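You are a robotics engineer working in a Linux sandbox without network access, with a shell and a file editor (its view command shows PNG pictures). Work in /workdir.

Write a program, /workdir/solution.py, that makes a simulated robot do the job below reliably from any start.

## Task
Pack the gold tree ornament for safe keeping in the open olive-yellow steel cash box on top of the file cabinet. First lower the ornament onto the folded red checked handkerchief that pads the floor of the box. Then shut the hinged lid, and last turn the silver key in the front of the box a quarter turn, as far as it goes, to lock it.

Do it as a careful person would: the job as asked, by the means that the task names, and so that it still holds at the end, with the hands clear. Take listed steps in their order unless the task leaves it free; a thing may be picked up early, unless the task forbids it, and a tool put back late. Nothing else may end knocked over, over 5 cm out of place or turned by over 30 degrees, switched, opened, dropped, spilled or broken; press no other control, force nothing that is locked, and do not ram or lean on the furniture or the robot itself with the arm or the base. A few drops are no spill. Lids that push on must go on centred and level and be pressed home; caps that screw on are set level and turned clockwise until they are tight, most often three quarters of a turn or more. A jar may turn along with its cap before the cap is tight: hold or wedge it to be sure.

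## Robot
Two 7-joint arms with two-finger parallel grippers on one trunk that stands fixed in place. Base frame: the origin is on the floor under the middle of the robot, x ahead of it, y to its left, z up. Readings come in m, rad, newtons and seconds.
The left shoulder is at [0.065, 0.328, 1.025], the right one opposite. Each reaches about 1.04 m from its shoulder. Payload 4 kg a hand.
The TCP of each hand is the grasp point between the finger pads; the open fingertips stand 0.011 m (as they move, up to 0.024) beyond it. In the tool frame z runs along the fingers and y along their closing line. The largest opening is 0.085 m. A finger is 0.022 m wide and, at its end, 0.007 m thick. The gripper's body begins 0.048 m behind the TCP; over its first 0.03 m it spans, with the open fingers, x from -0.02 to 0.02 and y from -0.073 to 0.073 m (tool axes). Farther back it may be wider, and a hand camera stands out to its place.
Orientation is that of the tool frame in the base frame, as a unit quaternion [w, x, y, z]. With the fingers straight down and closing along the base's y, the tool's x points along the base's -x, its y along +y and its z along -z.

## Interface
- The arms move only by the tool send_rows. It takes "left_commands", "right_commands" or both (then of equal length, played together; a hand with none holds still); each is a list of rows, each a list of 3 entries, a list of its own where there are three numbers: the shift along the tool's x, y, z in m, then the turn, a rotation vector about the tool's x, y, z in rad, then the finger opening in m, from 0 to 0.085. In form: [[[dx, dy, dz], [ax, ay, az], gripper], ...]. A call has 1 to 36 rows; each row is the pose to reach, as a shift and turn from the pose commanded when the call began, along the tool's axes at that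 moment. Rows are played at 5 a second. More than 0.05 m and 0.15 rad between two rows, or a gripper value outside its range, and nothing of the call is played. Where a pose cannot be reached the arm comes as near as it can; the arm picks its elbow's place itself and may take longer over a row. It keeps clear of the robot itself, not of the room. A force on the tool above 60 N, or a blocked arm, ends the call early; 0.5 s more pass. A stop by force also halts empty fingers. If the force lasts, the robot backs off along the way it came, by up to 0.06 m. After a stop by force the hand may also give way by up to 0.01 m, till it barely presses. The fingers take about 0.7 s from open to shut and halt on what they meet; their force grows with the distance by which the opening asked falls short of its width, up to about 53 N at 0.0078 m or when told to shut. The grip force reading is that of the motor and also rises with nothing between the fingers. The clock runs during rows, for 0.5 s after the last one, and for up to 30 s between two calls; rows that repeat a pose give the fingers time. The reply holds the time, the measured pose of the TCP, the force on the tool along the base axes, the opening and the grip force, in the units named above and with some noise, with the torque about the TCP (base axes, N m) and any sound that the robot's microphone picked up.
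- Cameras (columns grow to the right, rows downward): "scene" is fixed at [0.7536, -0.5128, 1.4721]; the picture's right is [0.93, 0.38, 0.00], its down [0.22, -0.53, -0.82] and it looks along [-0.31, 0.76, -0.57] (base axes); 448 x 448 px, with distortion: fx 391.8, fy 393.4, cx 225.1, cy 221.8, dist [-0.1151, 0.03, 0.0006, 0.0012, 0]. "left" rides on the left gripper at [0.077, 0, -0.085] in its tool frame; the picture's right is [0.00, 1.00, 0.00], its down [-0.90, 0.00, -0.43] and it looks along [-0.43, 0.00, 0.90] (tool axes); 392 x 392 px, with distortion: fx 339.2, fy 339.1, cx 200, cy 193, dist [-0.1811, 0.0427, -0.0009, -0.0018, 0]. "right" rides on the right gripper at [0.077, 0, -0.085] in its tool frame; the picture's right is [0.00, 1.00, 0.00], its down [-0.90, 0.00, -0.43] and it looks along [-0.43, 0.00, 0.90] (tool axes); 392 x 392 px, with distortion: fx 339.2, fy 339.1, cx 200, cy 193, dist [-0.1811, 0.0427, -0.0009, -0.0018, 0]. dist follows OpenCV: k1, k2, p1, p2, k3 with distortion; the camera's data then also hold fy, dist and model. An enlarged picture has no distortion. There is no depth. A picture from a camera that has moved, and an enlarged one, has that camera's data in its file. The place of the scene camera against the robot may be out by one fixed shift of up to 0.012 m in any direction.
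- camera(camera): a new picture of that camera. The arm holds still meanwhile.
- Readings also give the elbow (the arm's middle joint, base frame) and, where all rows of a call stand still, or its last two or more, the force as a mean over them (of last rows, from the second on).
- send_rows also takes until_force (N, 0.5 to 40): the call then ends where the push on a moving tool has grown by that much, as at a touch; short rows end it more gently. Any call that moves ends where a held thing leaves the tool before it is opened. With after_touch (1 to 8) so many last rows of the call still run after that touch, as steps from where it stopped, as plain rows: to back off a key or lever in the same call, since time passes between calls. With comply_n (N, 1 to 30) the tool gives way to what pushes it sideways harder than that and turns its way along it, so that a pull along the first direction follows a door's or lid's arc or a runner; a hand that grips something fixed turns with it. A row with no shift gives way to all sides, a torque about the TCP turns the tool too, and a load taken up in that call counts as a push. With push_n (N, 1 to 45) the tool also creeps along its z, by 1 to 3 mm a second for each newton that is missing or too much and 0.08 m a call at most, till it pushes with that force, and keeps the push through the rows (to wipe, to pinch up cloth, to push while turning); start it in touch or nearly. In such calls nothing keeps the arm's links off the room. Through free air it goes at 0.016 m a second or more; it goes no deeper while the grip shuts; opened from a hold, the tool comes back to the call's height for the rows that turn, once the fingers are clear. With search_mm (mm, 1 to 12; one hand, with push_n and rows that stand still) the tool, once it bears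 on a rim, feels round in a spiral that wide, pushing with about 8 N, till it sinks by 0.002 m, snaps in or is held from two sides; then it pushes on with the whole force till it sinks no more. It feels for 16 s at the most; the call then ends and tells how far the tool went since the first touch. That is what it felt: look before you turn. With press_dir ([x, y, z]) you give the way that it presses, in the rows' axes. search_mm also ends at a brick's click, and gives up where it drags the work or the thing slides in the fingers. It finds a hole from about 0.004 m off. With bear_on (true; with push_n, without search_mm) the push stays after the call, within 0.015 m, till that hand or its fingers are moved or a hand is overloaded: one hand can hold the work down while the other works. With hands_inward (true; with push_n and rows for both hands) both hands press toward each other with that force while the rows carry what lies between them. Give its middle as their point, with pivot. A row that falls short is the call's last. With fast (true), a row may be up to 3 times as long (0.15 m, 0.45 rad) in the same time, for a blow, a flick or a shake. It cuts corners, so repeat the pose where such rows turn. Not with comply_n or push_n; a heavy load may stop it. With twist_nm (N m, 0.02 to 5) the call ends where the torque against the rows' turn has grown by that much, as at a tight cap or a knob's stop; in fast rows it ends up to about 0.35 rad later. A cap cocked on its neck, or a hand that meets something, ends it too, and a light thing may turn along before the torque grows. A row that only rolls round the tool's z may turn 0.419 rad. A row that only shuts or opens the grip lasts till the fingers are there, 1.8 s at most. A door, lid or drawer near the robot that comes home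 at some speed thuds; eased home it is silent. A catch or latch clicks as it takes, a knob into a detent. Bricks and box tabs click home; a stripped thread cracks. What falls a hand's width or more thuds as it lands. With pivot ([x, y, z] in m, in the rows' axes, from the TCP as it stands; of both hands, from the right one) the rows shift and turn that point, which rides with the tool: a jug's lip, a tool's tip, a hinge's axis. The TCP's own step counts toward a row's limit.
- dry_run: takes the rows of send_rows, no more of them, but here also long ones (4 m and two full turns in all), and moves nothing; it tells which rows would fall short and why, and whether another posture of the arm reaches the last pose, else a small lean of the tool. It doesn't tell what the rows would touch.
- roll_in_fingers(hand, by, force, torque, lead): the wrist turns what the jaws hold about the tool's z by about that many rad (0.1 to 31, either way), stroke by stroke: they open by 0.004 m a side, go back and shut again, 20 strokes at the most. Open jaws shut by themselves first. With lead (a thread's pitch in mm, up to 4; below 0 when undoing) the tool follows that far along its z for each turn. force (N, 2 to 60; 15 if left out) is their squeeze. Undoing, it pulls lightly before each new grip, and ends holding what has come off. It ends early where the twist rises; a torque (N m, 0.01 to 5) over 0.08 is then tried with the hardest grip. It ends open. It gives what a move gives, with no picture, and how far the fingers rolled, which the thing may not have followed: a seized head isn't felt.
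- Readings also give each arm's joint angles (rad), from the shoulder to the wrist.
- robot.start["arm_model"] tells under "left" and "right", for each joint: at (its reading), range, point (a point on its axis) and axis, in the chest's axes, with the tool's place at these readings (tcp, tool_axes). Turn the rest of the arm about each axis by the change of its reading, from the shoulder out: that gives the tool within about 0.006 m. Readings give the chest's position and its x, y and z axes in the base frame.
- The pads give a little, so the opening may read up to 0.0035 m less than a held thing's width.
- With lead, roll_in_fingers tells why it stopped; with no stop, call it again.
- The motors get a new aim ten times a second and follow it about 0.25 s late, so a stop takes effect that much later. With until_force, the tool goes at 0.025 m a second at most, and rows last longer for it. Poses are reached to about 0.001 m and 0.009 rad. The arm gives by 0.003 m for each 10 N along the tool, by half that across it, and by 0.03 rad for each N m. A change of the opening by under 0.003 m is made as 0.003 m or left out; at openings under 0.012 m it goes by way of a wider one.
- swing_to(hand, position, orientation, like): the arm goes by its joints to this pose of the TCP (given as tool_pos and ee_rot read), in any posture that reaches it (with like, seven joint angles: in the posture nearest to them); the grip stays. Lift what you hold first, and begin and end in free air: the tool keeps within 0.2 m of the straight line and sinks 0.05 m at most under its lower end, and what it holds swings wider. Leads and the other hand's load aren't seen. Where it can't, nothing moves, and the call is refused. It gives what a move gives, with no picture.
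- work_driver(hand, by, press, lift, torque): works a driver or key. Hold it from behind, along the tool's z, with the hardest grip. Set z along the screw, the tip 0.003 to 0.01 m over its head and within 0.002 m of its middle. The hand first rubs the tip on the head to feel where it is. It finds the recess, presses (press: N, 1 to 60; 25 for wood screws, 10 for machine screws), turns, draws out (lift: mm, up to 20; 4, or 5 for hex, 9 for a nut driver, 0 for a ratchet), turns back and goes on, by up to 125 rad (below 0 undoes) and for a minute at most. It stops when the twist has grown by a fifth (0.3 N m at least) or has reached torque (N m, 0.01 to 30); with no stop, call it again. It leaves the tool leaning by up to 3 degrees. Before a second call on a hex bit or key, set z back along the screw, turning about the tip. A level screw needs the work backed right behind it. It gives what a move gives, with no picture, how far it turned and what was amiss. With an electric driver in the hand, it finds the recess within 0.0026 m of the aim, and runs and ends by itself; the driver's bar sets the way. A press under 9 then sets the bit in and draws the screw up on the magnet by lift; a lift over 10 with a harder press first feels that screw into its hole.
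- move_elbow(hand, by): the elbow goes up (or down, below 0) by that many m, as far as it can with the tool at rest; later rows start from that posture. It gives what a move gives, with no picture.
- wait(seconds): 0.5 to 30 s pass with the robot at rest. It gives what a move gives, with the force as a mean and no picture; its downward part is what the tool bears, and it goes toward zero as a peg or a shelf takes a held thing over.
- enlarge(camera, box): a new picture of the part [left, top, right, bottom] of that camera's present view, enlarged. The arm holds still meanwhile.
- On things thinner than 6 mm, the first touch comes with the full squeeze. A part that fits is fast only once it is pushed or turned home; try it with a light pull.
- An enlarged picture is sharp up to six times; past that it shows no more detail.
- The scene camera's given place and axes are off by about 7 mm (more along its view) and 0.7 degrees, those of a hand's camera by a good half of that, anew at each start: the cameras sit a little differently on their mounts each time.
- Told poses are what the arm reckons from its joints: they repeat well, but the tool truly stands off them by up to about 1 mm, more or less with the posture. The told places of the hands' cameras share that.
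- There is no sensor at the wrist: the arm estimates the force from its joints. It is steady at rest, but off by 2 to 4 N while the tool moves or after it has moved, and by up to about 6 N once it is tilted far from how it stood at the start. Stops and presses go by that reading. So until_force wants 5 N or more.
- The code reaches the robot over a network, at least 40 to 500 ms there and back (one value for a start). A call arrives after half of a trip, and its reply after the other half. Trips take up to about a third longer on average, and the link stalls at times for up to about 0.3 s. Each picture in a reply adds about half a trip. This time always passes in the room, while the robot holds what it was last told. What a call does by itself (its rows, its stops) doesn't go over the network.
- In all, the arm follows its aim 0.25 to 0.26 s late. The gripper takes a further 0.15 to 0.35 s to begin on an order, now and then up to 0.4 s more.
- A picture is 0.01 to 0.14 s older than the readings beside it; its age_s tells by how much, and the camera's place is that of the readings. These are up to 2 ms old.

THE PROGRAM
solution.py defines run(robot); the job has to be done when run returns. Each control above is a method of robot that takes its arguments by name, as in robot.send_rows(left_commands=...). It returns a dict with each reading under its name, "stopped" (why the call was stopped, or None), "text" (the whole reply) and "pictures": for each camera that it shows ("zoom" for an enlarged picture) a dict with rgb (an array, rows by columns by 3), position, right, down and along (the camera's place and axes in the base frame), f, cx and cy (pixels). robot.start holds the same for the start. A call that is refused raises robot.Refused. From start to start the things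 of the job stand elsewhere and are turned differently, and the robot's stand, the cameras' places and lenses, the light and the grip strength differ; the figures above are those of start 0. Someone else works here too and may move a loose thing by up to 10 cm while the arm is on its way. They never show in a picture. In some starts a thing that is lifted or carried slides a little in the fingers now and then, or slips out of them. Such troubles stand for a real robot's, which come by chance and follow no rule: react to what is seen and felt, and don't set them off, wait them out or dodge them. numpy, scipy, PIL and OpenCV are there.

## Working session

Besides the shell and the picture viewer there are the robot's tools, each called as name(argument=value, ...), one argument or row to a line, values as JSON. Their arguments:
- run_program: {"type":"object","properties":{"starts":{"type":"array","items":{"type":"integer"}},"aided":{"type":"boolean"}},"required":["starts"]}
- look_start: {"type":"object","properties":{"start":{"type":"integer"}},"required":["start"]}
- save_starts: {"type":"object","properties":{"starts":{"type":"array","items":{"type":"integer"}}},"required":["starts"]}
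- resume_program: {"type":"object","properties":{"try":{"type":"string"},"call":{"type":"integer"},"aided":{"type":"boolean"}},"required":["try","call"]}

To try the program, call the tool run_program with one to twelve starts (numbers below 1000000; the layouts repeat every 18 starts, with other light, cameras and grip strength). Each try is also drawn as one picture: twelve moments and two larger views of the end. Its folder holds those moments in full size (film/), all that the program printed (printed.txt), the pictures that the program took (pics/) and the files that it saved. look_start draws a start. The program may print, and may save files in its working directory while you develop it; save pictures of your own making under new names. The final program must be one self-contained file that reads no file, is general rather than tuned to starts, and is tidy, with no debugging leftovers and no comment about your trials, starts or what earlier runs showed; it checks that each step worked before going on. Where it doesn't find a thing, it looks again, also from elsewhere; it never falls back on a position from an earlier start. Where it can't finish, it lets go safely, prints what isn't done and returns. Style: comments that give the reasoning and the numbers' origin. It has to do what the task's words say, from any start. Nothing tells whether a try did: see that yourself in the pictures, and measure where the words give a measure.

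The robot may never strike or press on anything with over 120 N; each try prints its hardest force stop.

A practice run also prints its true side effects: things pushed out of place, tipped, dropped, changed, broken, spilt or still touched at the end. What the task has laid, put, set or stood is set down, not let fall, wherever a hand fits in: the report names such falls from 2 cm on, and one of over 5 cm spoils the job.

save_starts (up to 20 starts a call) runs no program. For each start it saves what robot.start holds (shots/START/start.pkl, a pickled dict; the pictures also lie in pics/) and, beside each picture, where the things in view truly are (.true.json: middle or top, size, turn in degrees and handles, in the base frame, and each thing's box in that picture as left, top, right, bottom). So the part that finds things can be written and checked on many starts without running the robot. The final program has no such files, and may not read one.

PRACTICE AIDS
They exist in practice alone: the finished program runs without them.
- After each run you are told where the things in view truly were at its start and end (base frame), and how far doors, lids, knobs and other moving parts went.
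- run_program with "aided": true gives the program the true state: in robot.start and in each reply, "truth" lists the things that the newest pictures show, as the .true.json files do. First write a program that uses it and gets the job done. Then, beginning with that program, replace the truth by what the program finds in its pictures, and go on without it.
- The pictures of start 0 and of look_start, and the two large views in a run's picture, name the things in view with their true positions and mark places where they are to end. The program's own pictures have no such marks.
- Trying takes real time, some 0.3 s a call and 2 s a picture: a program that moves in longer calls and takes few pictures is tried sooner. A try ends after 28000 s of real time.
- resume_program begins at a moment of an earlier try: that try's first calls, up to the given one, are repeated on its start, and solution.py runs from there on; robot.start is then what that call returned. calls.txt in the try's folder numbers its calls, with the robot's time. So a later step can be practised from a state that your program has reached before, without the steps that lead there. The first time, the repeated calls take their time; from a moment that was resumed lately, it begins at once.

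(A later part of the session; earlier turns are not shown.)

```bash
cd /workdir && cat dev/build.sh && wc -l src/*.py && cat src/a_geometry.py src/c_arm.py
```

```text
#!/bin/bash
cd /workdir; cat src/a_geometry.py src/b_vision.py src/c_arm.py src/d_job.py > solution.py
if [ "$1" = final ]; then python3 - <<'PY'
import re
s=open('solution.py').read()
s=s.replace("    def log(self, *a):\n        pass\n\n","")
s=''.join(l for l in s.splitlines(True) if not re.match(r'\s*(self|job)\.log\(',l))
open('solution.py','w').write(s)
PY
else cat dev/hook.py >> solution.py; fi
python3 -c "import ast;ast.parse(open('solution.py').read())"
  192 src/a_geometry.py
  423 src/b_vision.py
  186 src/c_arm.py
  648 src/d_job.py
 1449 total
"""Pack the gold ornament in the cash box, shut the lid and lock it with the key.

A model of the box is fitted to its olive outline in the pictures; the lid's tab, the key
and all obstacles follow from that pose. Each step picks the hand and the lean of the tool
that leave the most room, looks again from close by, acts, and checks the outcome.
Units are metres, radians and newtons.
"""
from contextlib import suppress
from dataclasses import dataclass, replace
from itertools import product

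import cv2
import numpy as np
from scipy.ndimage import gaussian_filter1d, map_coordinates
from scipy.spatial.transform import Rotation

X, Y, Z = np.eye(3)
DEG = np.pi / 180

# Sizes of the things, measured on them. Box axes: origin in the middle of its underside,
# x from the key to the hinge, y to the left as seen from the key, z up.
HALF_DEPTH, HALF_WIDTH, RIM = 0.090, 0.125, 0.070
CORNER, BEVEL, WALL = 0.010, 0.003, 0.003
HINGE = np.array([HALF_DEPTH, 0.0, RIM])
# Lid axes: origin on the hinge, the same as the box's axes when the lid is shut.
LID_LENGTH, LID_HEIGHT = 0.180, 0.024
TAB_END, TAB_HEIGHT, TAB_WIDTH, TAB_THICK = 0.197, 0.021, 0.050, 0.004
LID_OPEN = 105 * DEG
# The key's bow is a flat plate that stands out of the front, along the key's axis.
KEY_HEIGHT, BOW_ROOT, BOW_END, BOW_WIDTH, BOW_THICK = 0.045, -0.094, -0.118, 0.022, 0.003
CLOTH_TOP = 0.013                        # top of the handkerchief over the box's underside
BALL_RADIUS = 0.029
# The clear tray that holds the ornament: its lip in plan, and heights over the cabinet top.
TRAY_HALF, TRAY_CORNER, TRAY_LIP = np.array([0.100, 0.070]), 0.028, 0.010
TRAY_FLOOR, TRAY_RIM = 0.008, 0.044

# The gripper, from the robot's data sheet.
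WIDEST, FINGER_WIDTH = 0.085, 0.022
CAMERA_AT = np.array([0.077, 0.0, -0.085])
CAMERA_PITCH = np.arcsin(0.43)           # the hand camera looks this far in toward the fingers


class Trouble(Exception):
    """A step can't go on as planned; the text says why."""


class OutOfReach(Trouble):
    """The arm in use can't make a move that the step needs."""


def unit(v):
    return v / np.linalg.norm(v)


def turn(vector):
    """Rotation matrix of a rotation vector."""
    return cv2.Rodrigues(np.asarray(vector, float))[0]


def turn_of(matrix):
    """Rotation vector of a rotation matrix."""
    return Rotation.from_matrix(matrix).as_rotvec()


def heading(v):
    return np.arctan2(v[1], v[0])


def wrap(angle):
    return (angle + np.pi) % (2 * np.pi) - np.pi


def leaning(azimuth, tilt):
    """Tool axes pointing toward `azimuth`, `tilt` off straight down, with the jaws closing
    level and the camera on top, where it is clear of rims and of the cabinet."""
    return turn(azimuth * Z) @ turn(-tilt * Y) @ np.diag([1.0, -1.0, -1.0])


def fingertip(opening):
    """How far the fingertips stand beyond the TCP. They swing on 57 mm links, from
    0.024 m when shut back to 0.011 m when wide open."""
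    return 0.024 - 0.057 + np.sqrt(0.057 ** 2 - max(opening / 2 - 0.006, 0.0) ** 2)


def rounded_outline(inset, height):
    """Points round the box's plan, `inset` inside its walls."""
    angle = (np.arange(4)[:, None] * 90 + np.linspace(0, 90, 5)) * DEG
    x = np.array([[1], [-1], [-1], [1]]) * (HALF_DEPTH - CORNER) + (CORNER - inset) * np.cos(angle)
    y = np.array([[1], [1], [-1], [-1]]) * (HALF_WIDTH - CORNER) + (CORNER - inset) * np.sin(angle)
    return np.column_stack([x.ravel(), y.ravel(), np.full(x.size, height)])


def corners(low, high):
    return np.array(np.meshgrid(*zip(low, high))).reshape(3, -1).T


BODY_POINTS = np.vstack([rounded_outline(BEVEL, 0), rounded_outline(0, BEVEL),
                         rounded_outline(0, RIM)])
LID_POINTS = np.vstack([rounded_outline(0, 0.001), rounded_outline(0, LID_HEIGHT - BEVEL),
                        rounded_outline(BEVEL, LID_HEIGHT)]) - HALF_DEPTH * X
TAB_LOW = (-TAB_END, -TAB_WIDTH / 2, TAB_HEIGHT - TAB_THICK / 2)
TAB_HIGH = (-LID_LENGTH, TAB_WIDTH / 2, TAB_HEIGHT + TAB_THICK / 2)
TAB_POINTS = corners(TAB_LOW, TAB_HIGH)


@dataclass(frozen=True)
class Box:
    """Where the cash box stands, and how far its lid is open."""
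    x: float
    y: float
    z: float
    yaw: float
    lid: float

    @property
    def numbers(self):
        return np.array([self.x, self.y, self.z, self.yaw, self.lid])

    @property
    def origin(self):
        return np.array([self.x, self.y, self.z])

    @property
    def axes(self):
        return turn(self.yaw * Z)

    @property
    def lid_axes(self):
        return self.axes @ turn(self.lid * Y)

    def at(self, points):
        """From box axes to the base frame."""
        return np.asarray(points) @ self.axes.T + self.origin

    def on_lid(self, points):
        """From lid axes to the base frame."""
        return np.asarray(points) @ self.lid_axes.T + self.at(HINGE)

    def local(self, points):
        """From the base frame to box axes."""
        return (points - self.origin) @ self.axes

    def parts(self):
        """Body, lid and tab, each as the corners of a convex solid."""
        return [self.at(BODY_POINTS), self.on_lid(LID_POINTS), self.on_lid(TAB_POINTS)]

    def distance(self, points):
        """Distance of each point from the box, its lid and key, and the cabinet top."""
        def block(p, low, high):
            gap = np.maximum(np.subtract(low, p), np.subtract(p, high))
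            return np.linalg.norm(np.maximum(gap, 0), axis=1) + np.minimum(gap.max(axis=1), 0)

        d, w, bow = HALF_DEPTH, HALF_WIDTH, BOW_WIDTH / 2
        p = self.local(points)
        mirrored = np.column_stack([np.abs(p[:, :2]), p[:, 2]])
        q = (points - self.at(HINGE)) @ self.lid_axes
        return np.min([
            p[:, 2],
            block(mirrored, (d - WALL, -w, 0), (d, w, RIM)),
            block(mirrored, (-d, w - WALL, 0), (d, w, RIM)),
            block(p, (BOW_END, -bow, KEY_HEIGHT - bow), (-d, bow, KEY_HEIGHT + bow)),
            block(q, (-LID_LENGTH, -w, 0), (0, w, LID_HEIGHT)),
            block(q, TAB_LOW, TAB_HIGH),
            block(q, (-0.10, -0.07, 0), (-0.08, 0.07, 0.06)),    # the carrying handle
        ], axis=0)


def beyond_lip(plan):
    """How far points in the tray's plan lie outside its lip; below 0 inside."""
    gap = np.abs(plan) - TRAY_HALF + TRAY_CORNER
    return (np.linalg.norm(np.maximum(gap, 0), axis=-1) + np.minimum(gap.max(axis=-1), 0)
            - TRAY_CORNER)


@dataclass(frozen=True)
class Tray:
    """Where the tray stands; the origin lies on the cabinet top."""
    origin: np.ndarray
    yaw: float

    def local(self, points):
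        return (points - self.origin) @ turn(self.yaw * Z)

    def distance(self, points):
        """Distance of each point from the tray's wall and floor."""
        p = self.local(points)
        out = beyond_lip(p[:, :2])
        wall = np.maximum([np.abs(out + TRAY_LIP / 2) - TRAY_LIP / 2, p[:, 2] - TRAY_RIM], 0)
        floor = np.maximum([out, p[:, 2] - TRAY_FLOOR], 0)
        return np.minimum(np.hypot(*wall), np.hypot(*floor))


def gripper_spheres(opening, pads=True):
    """Spheres that cover the gripper and the wrist, as rows of x, y, z, radius in tool axes."""
    tip, half = fingertip(opening), opening / 2
    spheres = [(0, y, -0.068, 0.02) for y in (-0.025, 0, 0.025)]                # palm
    spheres += [(0, 0, z, 0.045) for z in np.arange(-0.115, -0.32, -0.025)]     # wrist
    spheres += [(-0.046, 0, z, 0.021) for z in (-0.092, -0.115)]                # side block
    spheres += [(0.082, 0, -0.097, 0.024), (0.055, 0, -0.11, 0.012)]            # hand camera
    spheres += [(0.056, y, -0.147, 0.026) for y in (-0.028, 0, 0.028)]          # its housing
    joint, knuckle = np.array([half + 0.014, tip - 0.047]), np.array([0.06, tip - 0.082])
    for x, side in product((-1, 1), (-1, 1)):
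        for y, z in np.linspace(joint, knuckle, 4):                             # finger links
            spheres.append((x * 0.007, side * y, z, 0.011))
        if pads:    # 7 mm thick at the tip, 14 mm at the root
            spheres += [(x * FINGER_WIDTH / 2, side * (half + y), tip, 0) for y in (0, 0.007)]
            for back, r in np.linspace((0.004, 0.004), (0.036, 0.007), 5):
                spheres.append((x * (FINGER_WIDTH / 2 - r), side * (half + r), tip - back, r))
    return np.array(spheres)


def between(start, end, shift, angle):
    """Poses from `start` (left out) to `end`, at most `shift` and `angle` apart.
    A pose is the TCP's position and the tool's axes, as the columns of a matrix."""
    (p0, axes0), (p1, axes1) = start, end
    vector = turn_of(axes0.T @ axes1)
    count = int(max(np.linalg.norm(p1 - p0) / shift, np.linalg.norm(vector) / angle)) + 1
    return [(p0 + (p1 - p0) * t, axes0 @ turn(vector * t))
            for t in np.arange(1, count + 1) / count]


def filled(poses, shift, angle):
    """The first pose, and on through the others in even steps."""
    return [poses[0]] + [pose for start, end in zip(poses, poses[1:])
                         for pose in between(start, end, shift, angle)]


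def shifted(pose, by):
    return pose[0] + by, pose[1]


def raised(pose, height):
    """The pose moved straight up to at least this height."""
    return shifted(pose, max(height - pose[0][2], 0) * Z)


def drawn_back(pose, by):
    """The pose moved back along the tool's own axis."""
    return shifted(pose, -by * pose[1][:, 2])


class Arm:
    """One arm: a model of its joints to plan with, and its moves."""

    def __init__(self, robot, hand, readings):
        self.robot, self.hand, self.readings = robot, hand, readings
        model = robot.start["arm_model"][hand]
        chest, chest_axes = np.array(readings["chest position"]), np.array(readings["chest axes"])
        self.model_angles, self.limits = np.array(model["at"]), np.array(model["range"])
        self.joint_points = np.array(model["point"]) @ chest_axes + chest
        self.joint_axes = np.array([unit(a) for a in np.array(model["axis"]) @ chest_axes])
        self.model_tcp = np.array(model["tcp"]) @ chest_axes + chest
        self.model_axes = Rotation.from_matrix((model["tool_axes"] @ chest_axes).T).as_matrix()
        self.trunk, self.shoulder = chest[:2], self.joint_points[1]
        self.opening = WIDEST       # the opening that the next rows ask for
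        self.aim = self.pose        # the pose last commanded
        self.clicks = 0             # how many calls have heard a click

    def reading(self, name):
        return self.readings[f"{self.hand}_{name}"]

    @property
    def pose(self):
        w, x, y, z = self.reading("ee_rot")
        return np.array(self.reading("tool_pos")), Rotation.from_quat([x, y, z, w]).as_matrix()

    @property
    def width(self):
        return self.reading("grip_width")

    def forward(self, angles):
        """The tool's pose, and each joint's point and axis, at these joint angles."""
        rotation, shift, points, axes = np.eye(3), np.zeros(3), [], []
        for point, axis, angle in zip(self.joint_points, self.joint_axes,
                                      angles - self.model_angles):
            points.append(rotation @ point + shift)
            axes.append(rotation @ axis)
            rotation = rotation @ turn(axis * angle)
            shift = points[-1] - rotation @ point
        tool = rotation @ self.model_tcp + shift, rotation @ self.model_axes
        return tool, np.array(points), np.array(axes)

    def slack(self, angles):
        return np.minimum(angles - self.limits[:, 0], self.limits[:, 1] - angles)

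    def solve(self, pose, angles=None):
        """Joint angles for a pose, or None. Without `angles` to start from, the posture is
        the plain one: facing the target with the elbow up, over everything on the cabinet."""
        if angles is None:
            facing = heading(drawn_back(pose, 0.2)[0] - self.shoulder)
            angles = np.array([facing * self.joint_axes[0, 2], 0.6, 0, 1.4, 0, 0.7, 0])
            axes, _, joint_axes = self.forward(angles)
            angles[6] = turn_of(pose[1] @ axes[1].T) @ joint_axes[6]
        for _ in range(30):
            (position, axes), points, joint_axes = self.forward(angles)
            error = np.concatenate([pose[0] - position, 0.3 * turn_of(pose[1] @ axes.T)])
            if np.linalg.norm(error) < 0.001:
                return angles
            # Damped least squares, in which joints near their ends move least.
            slopes = np.vstack([np.cross(joint_axes, position - points).T, 0.3 * joint_axes.T])
            eager = slopes * np.clip(self.slack(angles) / 0.5, 0.05, 1)
            change = eager.T @ np.linalg.solve(eager @ slopes.T + 2e-4 * np.eye(6), error)
            angles = np.clip(angles + change * min(1, 0.3 / np.abs(change).max()), *self.limits.T)
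        return None

    def margin(self, poses):
        """How near any joint comes to its end along these poses; below 0 if out of reach.
        An upright upper arm counts as an end too: past it, the elbow swings round. So does
        the trunk's pole, with the forearm 0.1 m from its axis; 1 cm counts as 0.05 rad."""
        angles, least = None, np.inf
        for pose in poses:
            angles = self.solve(pose, angles)
            if angles is None:
                return -1.0
            elbow, wrist = self.forward(angles)[1][[3, 5]]
            pole = np.linalg.norm(np.linspace(elbow, wrist, 6)[:, :2] - self.trunk, axis=1).min()
            outward = unit(elbow - self.shoulder)[:2] @ unit((wrist - self.shoulder)[:2])
            least = min(least, self.slack(angles).min(), outward, 5 * (pole - 0.1))
        return least

    def rows(self, origin, poses):
        position, axes = origin
        return {f"{self.hand}_commands": [
            [((p - position) @ axes).tolist(), turn_of(axes.T @ a).tolist(), float(self.opening)]
            for p, a in poses]}

    def can_follow(self, poses):
        """Ask the robot whether it reaches these poses, in turn, from where it is."""
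        try:
            return "short" not in self.robot.dry_run(**self.rows(self.pose, poses))["text"]
        except self.robot.Refused:
            return False

    def note(self, reply):
        self.readings.update(reply)
        self.clicks += "click" in reply["text"]

    def move(self, poses, speed=0.2, spin=0.6, touching=False, **stops):
        """Go through the poses at `speed` (m/s) and `spin` (rad/s); rows play 5 a second.
        Rows count from the pose last commanded. In free air the measured pose stands for
        that, which keeps errors from adding up; while `touching` it would add the arm's
        give each time. Returns whether one of the `stops` ended the move."""
        origin = self.aim if touching else self.pose
        way = filled([origin, *poses], speed / 5, spin / 5)[1:] + [poses[-1]]
        for first in range(0, len(way), 36):
            part = way[first:first + 36]
            reply = self.robot.send_rows(**self.rows(origin, part), **stops)
            self.note(reply)
            stopped, short = reply["stopped"], "out of reach" in reply["text"]
            origin = self.aim = self.pose if stopped or short else part[-1]
            if stopped and "asked" in stopped:
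                return True
            if stopped:
                raise Trouble(stopped.split(";")[0])
            if short:
                raise OutOfReach(f"the {self.hand} arm fell short")
        return False

    def grip(self, opening):
        """Set the fingers, with the tool still. The rows give them 1.2 s, enough to arrive."""
        self.opening = opening
        self.note(self.robot.send_rows(**self.rows(self.aim, [self.aim] * 6)))

    def swing(self, poses):
        """Go by the joints to the first of these poses that works, in the plain posture."""
        for pose in poses:
            angles = self.solve(pose)
            x, y, z, w = Rotation.from_matrix(pose[1]).as_quat().tolist()
            if angles is not None:
                with suppress(self.robot.Refused):
                    self.note(self.robot.swing_to(hand=self.hand, position=pose[0].tolist(),
                                                  orientation=[w, x, y, z], like=angles.tolist()))
                    self.aim = self.pose
            if np.linalg.norm(self.pose[0] - pose[0]) < 0.02:
                return
        raise OutOfReach(f"the {self.hand} arm can't swing into place")
```

```bash
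cd /workdir && cat src/d_job.py
```

```text
# Openings. The ornament reads 0.059 to 0.061 across its facets. The grip rises by 7 N for
# each mm that the opening falls short, so this squeezes it with 25 to 35 N and the tab with 20.
# The open jaws clear the ornament, the tab and the level bow by 6 mm a side or more.
BALL_OPEN, BALL_WIDTH, BALL_GRIPS = 0.072, 0.060, (0.0555, 0.052, 0.0485)
TAB_OPEN, TAB_GRIP = 0.068, 0.047
KEY_OPEN = 0.034
# Heights over the cabinet top. The ornament is carried low, in case it slips.
CARRY = RIM + BALL_RADIUS + 0.015
OVER_LID = 0.38             # the open lid ends at 0.27
APPROACH = 0.10             # from this far back the hand's camera sees the whole ornament
FELT = 8                    # a touch; the force reading alone wanders by up to 4 N
EASY = 0.35                 # with this much left to every joint, an arm follows its rows well
# Lid angles: one that can be pressed home from above, and what the pictures can't tell from 0.
AJAR, SHUT = 8 * DEG, 3 * DEG
# Tilts of the tool off straight down, the preferred ones first. For the lid they are those at
# the open and at the shut end, within the range where the fingers clear its edge.
LID_TILTS = np.array(list(product((10, 20, 30), (45, 35, 25)))) * DEG
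KEY_TILTS = np.array([45, 40, 50, 35, 55, 30]) * DEG
KEY_STROKE = 50 * DEG       # rolled back farther, the hand comes too near the cabinet top


@dataclass(frozen=True)
class Grasp:
    """How the hand holds the ornament: the tool's `tilt` off straight down, its `spin` about
    its own axis, and the ornament's middle in tool axes. Tilt and spin together slant the
    jaws' line, so that one finger can stay above a rim close by."""
    tilt: float
    spin: float
    held: np.ndarray

    def pose(self, ball, azimuth):
        axes = leaning(azimuth, self.tilt) @ turn(self.spin * Z)
        return ball - axes @ self.held, axes

    @property
    def cost(self):
        """Upright grasps with the ornament deep and central on the pads hold best."""
        return 0.1 * self.tilt + 0.05 * abs(self.spin) + 25 * np.linalg.norm(self.held)


# Places of the ornament's middle in the tool, as (x, z) in mm. The pads span 11 mm each way in
# x and end at z = 19 mm. A full grasp has the ornament's widest part well on them. A nip has
# it at or up to 8 mm past their edge: that is within the rubber's friction, and enough to move
# it out of a corner where no finger fits beside it.
FULL_GRASPS = [(0, 2), (0, 7), (0, 12), (-5, 12), (5, 12)]
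NIPS = [(0, 18), (0, 23), (0, 27)] + [
    (side * x, z) for side in (-1, 1) for x, z in ((10, 18), (13, 22), (16, 12), (16, 25))]


def roomy(plans):
    """Whether the best plan has 5 mm of room, twice what the pictures may be off by."""
    return bool(plans) and plans[0][0] > 0.5


def lid_arc(box, tilts, lids):
    """The pads on the two ends of the lid's tab, at these lid angles. The jaws' line is
    parallel to the hinge, so the tab can pivot between them as the lid turns; it does so
    where it passes the pads' edge. That spot is kept in the middle of the fingertips, and
    their corners 2.5 mm off the lid. The tool's tilt goes from the first of `tilts` to the
    second as the lid shuts."""
    reach = 0.0025 + 0.003 + FINGER_WIDTH / 2 * abs(np.cos(box.lid + tilts[0]))
    poses = []
    for lid in lids:
        pivot = replace(box, lid=lid).on_lid([-LID_LENGTH - reach, 0, TAB_HEIGHT])
        axes = leaning(box.yaw, np.interp(lid, (0, LID_OPEN), tilts[::-1]))
        poses.append(drawn_back((pivot, axes), fingertip(TAB_WIDTH) - 0.003))
    return poses


def key_arc(box, tilt, back):
    """The pads round the key's bow, as the whole hand rolls about the key's axis in the way
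    that locks: from `back` short of upright to 2 degrees past it, for the arm's give."""
    poses = []
    for roll in np.linspace(-back, 2 * DEG, 6):
        axes = turn(-roll * box.axes[:, 0]) @ leaning(box.yaw, tilt)
        poses.append(drawn_back((box.at([-0.108, 0, KEY_HEIGHT]), axes), fingertip(0) - 0.008))
    return poses


class Job:
    def __init__(self, robot):
        self.robot = robot
        readings = dict(robot.start)
        self.arms = {hand: Arm(robot, hand, readings) for hand in ("left", "right")}
        self.mounts = {camera: np.zeros(6) for camera in ("scene", "left", "right")}
        self.arm = None             # the arm in use
        self.surveyed = None        # the arm whose camera has surveyed the box
        self.shunned = None         # the arm that last fell short in this step
        self.box = self.tray = None
        self.cloth = None           # the middle of the handkerchief's top, in box axes
        self.ball = None            # where the ornament was last seen
        self.sightings = []         # of the ornament, since it last moved
        self.grasp = None           # how it is held, while it is
        self.picked_at = None       # the pose at which it was gripped

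    def log(self, *a):
        pass

    # Moving

    def room(self, spheres, poses):
        """For each pose, the gap between these spheres on the tool and the nearest thing."""
        positions, axes = map(np.array, zip(*poses))
        centres = (positions[:, None] + spheres[:, :3] @ axes.transpose(0, 2, 1)).reshape(-1, 3)
        distance = np.min([t.distance(centres) for t in (self.box, self.tray) if t], axis=0)
        return (distance.reshape(len(poses), -1) - spheres[:, 3]).min(axis=1)

    def route(self, goal):
        """The lowest clear way to a pose: straight, round a side of the lid, or over it."""
        box, here = self.box, self.arm.pose
        spheres, enough = gripper_spheres(self.arm.opening), 0.025
        if self.grasp:
            spheres, enough = np.vstack([spheres, [*self.grasp.held, BALL_RADIUS]]), 0.014
        routes = [[goal]]
        for height in (CARRY, 0.16, 0.25, OVER_LID):
            up, down = raised(here, box.z + height), raised(goal, box.z + height)
            side = np.sign(box.local(here[0] + goal[0] - box.origin)[1])
            detours = [[(box.at([x, side * (HALF_WIDTH + y), height]), here[1])]
                       for x, y in ((0.04, 0.04), (0.0, 0.07))]
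            routes += [[up, *detour, down, goal] for detour in [[], *detours]]
        # Either end may have less room than is enough. Near it, the way may be as tight.
        at_ends = self.room(spheres, [here, goal]) - 0.002
        for widening, route in product((0.15, 0), routes):
            poses = filled([here, *route], 0.01, 0.1)
            from_ends = np.linalg.norm([[p - here[0], p - goal[0]] for p, _ in poses], axis=2)
            needed = (np.minimum(at_ends, 0.75 * at_ends) + widening * from_ends).min(axis=1)
            if np.all(self.room(spheres, poses) >= needed.clip(max=enough)):
                return route
        return None

    def rise(self, arm):
        """Lift a hand to over the open lid, or as near to that as it gets."""
        with suppress(OutOfReach):
            arm.move([raised(arm.pose, self.box.z + OVER_LID)])

    def unwind(self, *goals):
        """Swing the arm into the plain posture, high over one of the goals or over the box."""
        self.rise(self.arm)
        poses = [raised(pose, self.box.z + OVER_LID)
                 for pose in (*goals, *self.viewpoints(self.box.origin, 0.45, 35))]
        self.arm.swing(sorted(poses, key=lambda pose: self.arm.margin([pose]) < 0.2))

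    def enter(self, ways):
        """Go to the beginning of the first of these ways that the robot says it can follow
        to the end, and return that way's index. An empty hand unwinds its arm before it
        makes do with any but the first."""
        for fresh in (False, True) if ways else ():
            if fresh:
                self.log("fresh posture")
                self.unwind(ways[0][0])
            for index, way in enumerate(ways if fresh or self.grasp else ways[:1]):
                route = self.route(way[0])
                if route and self.arm.can_follow(route + way[1:]):
                    # The arm follows late; each corner comes twice so that it isn't cut.
                    self.arm.move([pose for pose in route for _ in range(2)],
                                  speed=0.1 if self.grasp else 0.2)
                    return index
        raise OutOfReach(f"the {self.arm.hand} arm has no clear way there")

    def use(self, rating):
        """Take the best rated arm, unless it has just fallen short; park the other one."""
        idle, self.arm = sorted(self.arms.values(), key=lambda arm: (
            arm is not self.shunned, rating(arm) + 0.1 * (arm is self.surveyed)))
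        if self.surveyed is not self.arm:
            self.surveyed = None
            self.rise(idle)
            side = np.sign(idle.shoulder[1])
            idle.swing([(idle.shoulder + [0.24, 0.08 * side, 0.17], leaning(0.3 * side, 0.1))])
            self.survey()
            self.surveyed = self.arm

    def reach(self, pose, what):
        """Go the last stretch slowly, so that a touch stops the hand before it does harm."""
        if self.arm.move([pose], speed=0.04, until_force=FELT):
            raise Trouble(f"the hand met something on its way to {what}")

    def facing(self, point):
        return heading(point - self.arm.shoulder)

    # Looking

    def view_of(self, camera, picture):
        arm = self.arms.get(camera)
        view = View(camera, picture, self.mounts[camera], arm and (*arm.pose, arm.width))
        if self.grasp:      # from close by, the ornament's paler reflections would pass for paint
            position, axes = self.arm.pose
            view.hide(position + axes @ self.grasp.held, BALL_RADIUS + 0.008)
        return view

    def look(self, camera=None):
        camera = camera or self.arm.hand
        return self.view_of(camera, self.robot.camera(camera=camera)["pictures"][camera])

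    def viewpoints(self, target, distance, tilt, spin=0):
        """Up to three easy poses that aim the hand's camera at the target. The tool leans
        away from the shoulder by about `tilt` degrees. A `spin` about the tool's axis takes
        the camera round to one side, while the arm stays in its plain posture."""
        poses, changes = [], product(range(-45, 46, 15), range(-40, 21, 5))
        for aside, lower in sorted(changes, key=lambda change: np.hypot(*change)):
            axes = leaning(self.facing(target) + aside * DEG, (tilt + lower) * DEG)
            axes = axes @ turn(spin * DEG * Z)
            sight = (axes @ turn(-CAMERA_PITCH * Y))[:, 2]
            pose = target - distance * sight - axes @ CAMERA_AT, axes
            if self.room(gripper_spheres(WIDEST), [pose]) > 0.035 and self.arm.margin([pose]) > 0.3:
                poses.append(pose)
            if len(poses) == 3:
                break
        return poses

    def look_at(self, *aim):
        self.arm.opening = WIDEST       # keeps the fingers at the picture's edges
        self.enter([[pose] for pose in self.viewpoints(*aim)])
        return self.look()

    def find_box(self):
        """Find the box in the first pictures, or else with the hands looking round."""
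        views = [self.view_of(*item) for item in self.robot.start["pictures"].items()]
        for azimuth in (None, 0, 50, -50):
            if azimuth is not None:
                for arm in self.arms.values():
                    with suppress(OutOfReach):
                        arm.swing([(arm.shoulder + [0.35, 0, 0.25], leaning(azimuth * DEG, 1.0))])
                views = [self.look(camera) for camera in self.mounts]
            if box := search_box(views):
                box, shares = fit_box(views, box, [0.03, 0.03, 0.03, 0.2, 0.2], (10, 5, 3), True)
                if sorted(shares)[-2] > 0.35:       # two cameras agree on it
                    self.box = box
                    self.log("start", shares, stray_paint(views, box))
                    for view in views:
                        self.glimpse_ornament(view)
                    return
            for mount in self.mounts.values():
                mount[:] = 0
        raise Trouble("the box isn't in sight")

    def survey(self):
        """Look at the box from three sides, and fit it together with the cameras' mounts.
        That brings the error from up to 10 mm down to about 2 mm."""
        self.unwind()
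        views = [self.look_at(self.box.at([0.03, 0, 0.09]), 0.42, tilt, spin)
                 for tilt, spin in ((30, -65), (50, 0), (30, 65))]
        align_to_pads(views)
        views.append(self.look("scene"))
        for anew in (False, True):
            box = search_box(views, self.box) if anew else self.box
            if box:
                box, shares = fit_box(views, box, [0.02, 0.02, 0.02, 0.1, 0.1], (14, 7, 4, 3),
                                      free_mounts=True, pads=True)
                self.log("shares", shares, stray_paint(views, box))
                if np.median(shares) > 0.45 and stray_paint(views, box) < 0.03:
                    self.box = box
                    self.log("survey", self.mounts[self.arm.hand])
                    return self.follow_cloth(views)
        raise Trouble("the box isn't where it was, or it moved while being looked at")

    def follow_box(self, views):
        """Bring the box's pose up to date, searching anew if it has moved far."""
        for anew in (False, True):
            box = search_box(views, self.box) if anew else self.box
            if box:
                box, shares = fit_box(views, box, [0.004, 0.004, 0.0005, 0.02, 0.05], (8, 4, 3))
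                self.log("shares", shares, stray_paint(views, box))
                if stray_paint(views, box) < 0.03 and max(shares) > 0.3:
                    self.box = box
                    self.log("refit")
                    return self.follow_cloth(views)
        self.surveyed = None
        raise Trouble("the box isn't where it was")

    def face_box(self, depth=0.0, height=RIM):
        """Look at the box from close by and bring its pose up to date. Returns the view."""
        view = self.look_at(self.box.at([depth, 0, height]), 0.36, 40)
        self.follow_box([view, self.look("scene")])
        return view

    def follow_cloth(self, views):
        found = [c for view in views if (c := find_cloth(view, self.box)) is not None]
        if found:
            self.cloth = np.mean(found, axis=0)

    def sight_ornament(self, view):
        """The camera's position and the ornament's middle as seen from there, or None."""
        middle = find_ornament(view, self.box)
        self.log("ball", middle)
        return None if middle is None else (view.pose()[0], middle)

    def glimpse_ornament(self, view):
        """Note the ornament's rough place, if it shows. From afar its height tells the range
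        better than its size does."""
        middle = find_ornament(view, self.box)
        if middle is not None:
            self.ball = view.on_level(view.project(middle), self.box.z + TRAY_FLOOR + BALL_RADIUS)[0]
        return middle is not None
< truncated lines 294-347 >
...  stages = [(opened, back, 0) for back in np.linspace(0, APPROACH, 6)]
        stages += [(shut, 0, up) for up in np.linspace(0, level - ball[2], 4)]
        for grasp, row in zip(grasps, ease):
            poses = {k: grasp.pose(ball, azimuths[k]) for k in np.flatnonzero(row > 0)}
            for spheres, back, up in stages:
                if (left := np.flatnonzero(row > 0)).size:
                    moved = [shifted(drawn_back(poses[k], back), up * Z) for k in left]
                    row[left] = np.minimum(row[left], self.room(spheres, moved) / 0.010)
        return ease, azimuths

    def plan(self, places, goal, level):
        """The best grasps, one for each azimuth, that work both where the ornament lies and
        at the goal. The hand only turns about the vertical in between, so the ornament stays
        upright. Where room is tight, the angles are tried in finer steps. Returns rows of
        ease, grasp, and the azimuths at the two places."""
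        for step in (10, 5):
            grasps = [Grasp(tilt * DEG, spin * DEG, np.array([x, 0, z]) / 1000)
                      for tilt in range(0, 61, step) for spin in np.arange(-90, 91, 1.5 * step)
                      for x, z in places]
            pick, there = self.ease(self.ball, grasps, level, step)
            place, here = self.ease(goal, grasps, level, step)
            pick, place, there = pick[:, :, None], place[:, None, :], there[:, None]
            ease = np.minimum(pick, place)
            # The tighter place counts most; small turns of hand and arm decide between equals.
            score = (ease + 0.1 * (pick + place) - np.array([[[g.cost]] for g in grasps])
                     - 0.05 * np.abs(there - here) - 0.03 * np.abs(there - there.mean()))
            score[ease < 0.15] = -np.inf
            plans = []
            for a in np.argsort(-score.max(axis=(0, 2)))[:5]:
                g, b = np.unravel_index(score[:, a].argmax(), score[:, a].shape)
                if np.isfinite(score[g, a, b]):
                    plans.append((ease[g, a, b], grasps[g], there[a, 0], here[b]))
            self.log("plans", len(plans), *[(p[0], np.round([p[1].tilt / DEG, p[1].spin / DEG, *p[1].held[::2] * 1e3, p[2] / DEG, p[3] / DEG]).astype(int).tolist()) for p in plans[:2]])
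            if roomy(plans):
                break
        return plans

    def pick_up(self, plans, goal, level):
        """Grip the ornament by one of the plans and lift its middle to `level`."""
        arm, ways = self.arm, []
        for _, grasp, there, here in plans:
            low, down = grasp.pose(self.ball, there), grasp.pose(goal, here)
            ways.append([drawn_back(low, APPROACH), low, shifted(low, (level - self.ball[2]) * Z),
                         shifted(down, (level - goal[2]) * Z), down])
        arm.opening = BALL_OPEN
        _, grasp, azimuth, _ = plans[self.enter(ways)]
        # Close in along the fingers, and make sure each time that the ornament is still there.
        for back in (0.05, 0.0, None):
            sighting = self.sight_ornament(self.look())
            if not sighting or np.linalg.norm(sighting[1] - self.ball) > 0.012:
                raise Trouble("the ornament has moved")
            self.sightings.append(sighting)
            self.ball = fused(self.sightings)
            if back is not None:
                self.reach(drawn_back(grasp.pose(self.ball, azimuth), back), "the ornament")
        self.log("ball", self.ball)
        for opening in BALL_GRIPS:      # a nip meets the ornament where it is narrower
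            arm.grip(opening)
            if arm.reading("gripper_force") > 14:
                break
        self.grasp, self.picked_at = grasp, arm.pose
        self.check_hold()
        arm.move([shifted(arm.aim, max(level - self.ball[2], 0.01) * Z)], speed=0.06, touching=True)
        self.check_hold()

    def holds_ornament(self):
        """With nothing between them the jaws would have reached their opening, and read 0 N."""
        return abs(self.arm.width - BALL_WIDTH) < 0.008 and self.arm.reading("gripper_force") > 6

    def check_hold(self):
        if not self.holds_ornament():
            raise Trouble("the ornament isn't in the fingers")

    def carry(self, goal, level):
        """Bring the ornament over the goal, at `level`."""
        grasp, axes = self.grasp, self.arm.pose[1]
        (ease,), azimuths = self.ease(goal, [grasp], level, 5)
        downs = [grasp.pose(goal, a) for a in azimuths]
        turns = np.array([np.linalg.norm(turn_of(down[1] @ axes.T)) for down in downs])
        self.enter([[shifted(downs[k], (level - goal[2]) * Z), downs[k]]
                    for k in np.argsort(0.05 * turns - ease)[:5] if ease[k] > 0.1])
        self.check_hold()

    def set_down(self, goal):
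        """Lower the ornament, the last part slowly, until it is felt to stand; then let go.
        It may touch up to 25 mm early, if it has slid toward the fingertips."""
        arm, start = self.arm, self.arm.pose
        down = goal - start[1] @ self.grasp.held, start[1]
        arm.move([raised(down, start[0][2])], speed=0.05)
        arm.move([shifted(down, 0.01 * Z)], speed=0.05, until_force=FELT)
        arm.move([shifted(down, -0.012 * Z)], speed=0.012, until_force=6)
        self.log("lowered", arm.pose[0] - down[0])
        if arm.pose[0][2] - down[0][2] > 0.025:
            arm.move([start], speed=0.05)
            raise Trouble("the hand met something while lowering the ornament")
        self.release(BALL_OPEN)
        self.ball = goal

    def release(self, opening):
        """Open the fingers and draw them back the way they point."""
        self.arm.grip(opening)
        self.grasp = None
        with suppress(OutOfReach):
            self.arm.move([drawn_back(self.arm.pose, 0.06)], speed=0.06)

    def free_ornament(self):
        """Find the ornament and plan its way. If it lies too near a wall for a full grasp,
        first move it to the middle of the tray or the box, barely lifted."""
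        self.locate_ornament()
        plans, middle = self.plan(FULL_GRASPS, self.rest(), self.box.z + CARRY), self.rest()
        if self.tray and not self.in_box(self.ball):
            middle = self.tray.origin + (TRAY_FLOOR + BALL_RADIUS) * Z
        if not roomy(plans) and np.linalg.norm(middle - self.ball) > 0.02:
            level = middle[2] + 0.012
            self.pick_up(self.plan(NIPS, middle, level) or plans, middle, level)
            self.carry(middle, level)
            self.set_down(middle)
            self.locate_ornament()
            plans = self.plan(FULL_GRASPS, self.rest(), self.box.z + CARRY)
        return plans

    def pack(self):
        """An ornament that has slipped is picked up again, wherever it lies, and lowered."""
        plans = self.free_ornament()
        level, goal = self.box.z + CARRY, None
        self.pick_up(plans, self.rest(), level)
        for _ in range(4):      # until a look finds the box still where the ornament was brought
            self.follow_box([self.look(), self.look("scene")])
            if goal is not None and np.linalg.norm(self.rest() - goal) < 0.01:
                break
            goal = self.rest()
            self.carry(goal, level)
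        else:
            raise Trouble("the box keeps moving")
        self.set_down(self.rest())
        if not self.packed(self.face_box()):
            raise Trouble("the ornament doesn't lie on the middle of the handkerchief")

    def packed(self, view):
        """Whether the ornament shows well within the handkerchief, whose edges are 50 mm
        from its middle."""
        sighting = self.sight_ornament(view)
        return sighting and np.linalg.norm(sighting[1] - self.rest()) < 0.025

    # Shutting the lid

    def lid_way(self, tilts):
        """The approach to the tab and the arc from there to the shut lid."""
        arc = lid_arc(self.box, tilts, np.linspace(self.box.lid, 0, 7))
        return [drawn_back(arc[0], 0.05), *arc]

    def lid_ease(self, arm):
        """How well the arm follows the lid with each pair of tilts; 1 is well enough."""
        return np.array([min(arm.margin(self.lid_way(tilts)) / EASY, 1) for tilts in LID_TILTS])

    def lower_lid(self):
        """Pinch the tab and guide the lid all the way: let go early, it would fall.
        Returns whether the catch was heard to take."""
        arm, box = self.arm, self.box
        choices = LID_TILTS[np.argsort(-self.lid_ease(arm), kind="stable")]
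        self.log("lid plans", self.lid_ease(arm))
        arm.opening = TAB_OPEN
        tilts = choices[self.enter([self.lid_way(tilts) for tilts in choices])]
        self.reach(lid_arc(box, tilts, [box.lid])[0], "the lid's tab")
        arm.grip(TAB_GRIP)
        if abs(arm.width - TAB_WIDTH) > 0.002:
            raise Trouble("the lid's tab isn't in the fingers")
        clicks = arm.clicks
        arm.move(lid_arc(box, tilts, np.linspace(box.lid, AJAR, 25)), speed=0.08, touching=True)
        # The last bit goes slowly, and 2 degrees too far for the arm's give. The pinch
        # passes on 12 N without slipping.
        arm.move(lid_arc(box, tilts, np.linspace(AJAR, -2 * DEG, 4)),
                 speed=0.02, touching=True, until_force=12)
        self.log("home", arm.pose[0] - lid_arc(box, tilts, [0])[0][0])
        self.box = replace(box, lid=0.0)
        self.release(TAB_OPEN)
        return arm.clicks > clicks

    def press_lid(self):
        """Press the lid home with shut fingers, just behind its tab, with the 40 N that the
        stiffest catch takes. The arm gives 12 mm under that."""
        spot = self.box.on_lid([0.015 - LID_LENGTH, 0, LID_HEIGHT])
        touches = [drawn_back((spot, leaning(self.box.yaw, tilt * DEG)), fingertip(0))
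                   for tilt in (25, 15, 35)]
        ways = [[shifted(touch, 0.03 * Z), shifted(touch, -0.04 * Z)] for touch in touches]
        self.arm.opening = 0.0
        above, below = ways[self.enter(ways)]
        self.arm.move([below], speed=0.012, until_force=40)
        self.arm.move([above], speed=0.05)

    def shut(self):
        self.use(lambda arm: self.lid_ease(arm).max())
        view, clicked = self.face_box(height=0.12), False
        if self.box.lid > 90 * DEG and not self.packed(view):
            self.pack()
            raise Trouble("the ornament had to be laid in again")
        if self.box.lid > AJAR:
            clicked = self.lower_lid()
            self.face_box()
        if self.box.lid < AJAR and (not clicked or self.box.lid > SHUT):
            self.press_lid()
            self.face_box()
        if self.box.lid > SHUT:
            raise Trouble("the lid isn't shut")

    # Locking

    def key_way(self, tilt, back):
        """The approach to the key and the stroke from there."""
        arc = key_arc(self.box, tilt, back)
        return [drawn_back(arc[0], 0.06), *arc]

    def key_ease(self, arm):
        """How well the arm makes a stroke with each tilt; 1 is well enough."""
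        spheres = gripper_spheres(KEY_OPEN, pads=False)
        ways = [self.key_way(tilt, KEY_STROKE) for tilt in KEY_TILTS]
        return np.array([min(arm.margin(way) / EASY, self.room(spheres, way).min() / 0.015, 1)
                         for way in ways])

    def grip_key(self, back):
        """Grip the bow with the hand rolled back by this much. Returns the way from there to
        upright, and the angle between bow and pads, which follows from the width."""
        arm, spheres = self.arm, gripper_spheres(KEY_OPEN, pads=False)
        choices = KEY_TILTS[np.argsort(-self.key_ease(arm), kind="stable")]
        self.log("key plans", self.key_ease(arm))
        ways = [self.key_way(tilt, back) for tilt in choices]
        ways = [way for way in ways if self.room(spheres, way).min() > 0.004]
        arm.opening = KEY_OPEN
        _, *arc = ways[self.enter(ways)]
        self.reach(arc[0], "the key")
        arm.grip(0.0)
        if not BOW_THICK / 2 < arm.width < BOW_WIDTH + 0.003:
            raise Trouble("the key isn't in the fingers")
        return arc, np.arcsin(np.clip((arm.width - BOW_THICK) / (BOW_WIDTH - BOW_THICK), 0, 1))

    def lock(self):
        """Feel how far the bow is from upright, and turn it by no more than that. The hand
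        can't roll back a whole quarter turn, but pads that close aslant on the bow turn it
        the first part of the way themselves. A last grip finds it upright and at its stop."""
        self.use(lambda arm: self.key_ease(arm).max())
        upright = False
        for _ in range(5):
            self.face_box(depth=-0.07)
            if self.box.lid > SHUT:
                raise Trouble("the lid isn't shut")
            if upright:
                return
            arc, left = self.grip_key(0)
            self.log("left", left / DEG)
            upright = left < 5 * DEG    # 1.7 mm of width, more than the reading errs
            if not upright:
                self.release(KEY_OPEN)
                arc, _ = self.grip_key(min(left, KEY_STROKE))
            self.arm.move(arc, spin=0.3, touching=True, twist_nm=1.0)
            self.release(KEY_OPEN)
        raise Trouble("the key doesn't turn all the way")

    # Retries

    def recover(self):
        """After a hitch: put the ornament back if it is held, let go, and back off."""
        arm = self.arm
        if self.grasp and self.holds_ornament():
            with suppress(Trouble):
                self.enter([[shifted(self.picked_at, 0.012 * Z)]])
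            with suppress(Trouble):
                arm.move([shifted(arm.pose, (self.box.z - arm.pose[0][2]) * Z)],
                         speed=0.02, until_force=6)
        if arm:
            with suppress(Trouble):
                self.release(max(arm.opening, min(arm.width + 0.016, BALL_OPEN)))

    def persist(self, step, tries):
        """Do a step, from a fresh look after each hitch. Returns whether it worked."""
        self.shunned = None
        for _ in range(tries):
            try:
                step()
                return True
            except (Trouble, self.robot.Refused, np.linalg.LinAlgError) as trouble:
                print(f"{step.__name__}: {trouble}")
                self.log("TROUBLE", trouble)
                if isinstance(trouble, OutOfReach):
                    self.shunned = self.arm
                self.recover()
        return False


def run(robot):
    job = Job(robot)
    # The ornament gets most tries: it may be moved and may slip, each more than once.
    steps = [(job.find_box, 1, "finding the box"), (job.pack, 8, "packing the ornament"),
             (job.shut, 4, "shutting the lid"), (job.lock, 4, "locking the box")]
    while steps and job.persist(*steps[0][:2]):
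        del steps[0]
    if job.arm:
        with suppress(Trouble):
            job.rise(job.arm)
    if steps:
        print("Not done:", ", ".join(name for _, _, name in steps))
    else:
        print("Done: the ornament is packed, and the box is shut and locked.")
```

```bash
cd /workdir && sed -n 288,350p src/d_job.py
```

```text
        """Note the ornament's rough place, if it shows. From afar its height tells the range
        better than its size does."""
        middle = find_ornament(view, self.box)
        if middle is not None:
            self.ball = view.on_level(view.project(middle), self.box.z + TRAY_FLOOR + BALL_RADIUS)[0]
        return middle is not None

    # Packing the ornament

    def in_box(self, point):
        return np.all(np.abs(self.box.local(point)[:2]) < (HALF_DEPTH, HALF_WIDTH))

    def locate_ornament(self):
        """Seek the ornament where it was last seen, in the box and round the box; then look
        at it and at its tray from two sides at least."""
        self.glimpse_ornament(self.look("scene"))
        places = [] if self.ball is None else [self.ball]
        places += [self.box.at([x, y, BALL_RADIUS]) for x, y in (
            (0, 0), (0.1, -0.25), (0.1, 0.25), (0.3, 0), (-0.2, 0))]
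        self.use(lambda arm: -np.linalg.norm(places[0] - arm.shoulder))
        for place in places:
            with suppress(OutOfReach):
                views = [self.look_at(place, 0.33, 40)]
                if self.glimpse_ornament(views[0]):
                    break
        else:
            raise Trouble("the ornament isn't in sight")
        for spin in (65, -65):
            views.append(self.look_at(self.ball, 0.30, 30, spin))
            self.sightings = [s for view in views if (s := self.sight_ornament(view))]
            tray = None if self.in_box(self.ball) else find_tray(views, self.box, self.ball)
            if len(self.sightings) > 1 and (tray or self.in_box(self.ball)):
                break
        self.follow_box([*views, self.look("scene")])
        self.tray = tray or self.tray
        self.ball = self.sightings[-1][1]
        if any(np.linalg.norm(seen - self.ball) > 0.02 for _, seen in self.sightings):
            raise Trouble("the ornament has moved")
        self.ball = fused(self.sightings)
        self.log("tray", tray)
        self.log("ball", self.ball)

    def rest(self):
        """Where the ornament's middle is to come."""
        if self.cloth is None:
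            self.surveyed = None
            raise Trouble("the handkerchief isn't in sight")
        return self.box.at(self.cloth + BALL_RADIUS * Z)

    def ease(self, ball, grasps, level, step):
        """How well each grasp works on an ornament at `ball`, from azimuths `step` degrees
        apart: to get there along the fingers, and to lift it to `level`. It is 1 with 10 mm
        of room and with EASY left to every joint, and less with less of either."""
        azimuths = self.facing(ball) + np.arange(-110, 111, step) * DEG
        by_tilt = {grasp.tilt: replace(grasps[0], tilt=grasp.tilt, spin=0) for grasp in grasps}
        margin = {tilt: [self.arm.margin([grasp.pose(ball, a)]) for a in azimuths]
                  for tilt, grasp in by_tilt.items()}
        ease = np.minimum(np.array([margin[grasp.tilt] for grasp in grasps]) / EASY, 1)
        opened, shut = gripper_spheres(BALL_OPEN), gripper_spheres(BALL_WIDTH)
        stages = [(opened, back, 0) for back in np.linspace(0, APPROACH, 6)]
        stages += [(shut, 0, up) for up in np.linspace(0, level - ball[2], 4)]
        for grasp, row in zip(grasps, ease):
            poses = {k: grasp.pose(ball, azimuths[k]) for k in np.flatnonzero(row > 0)}
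```

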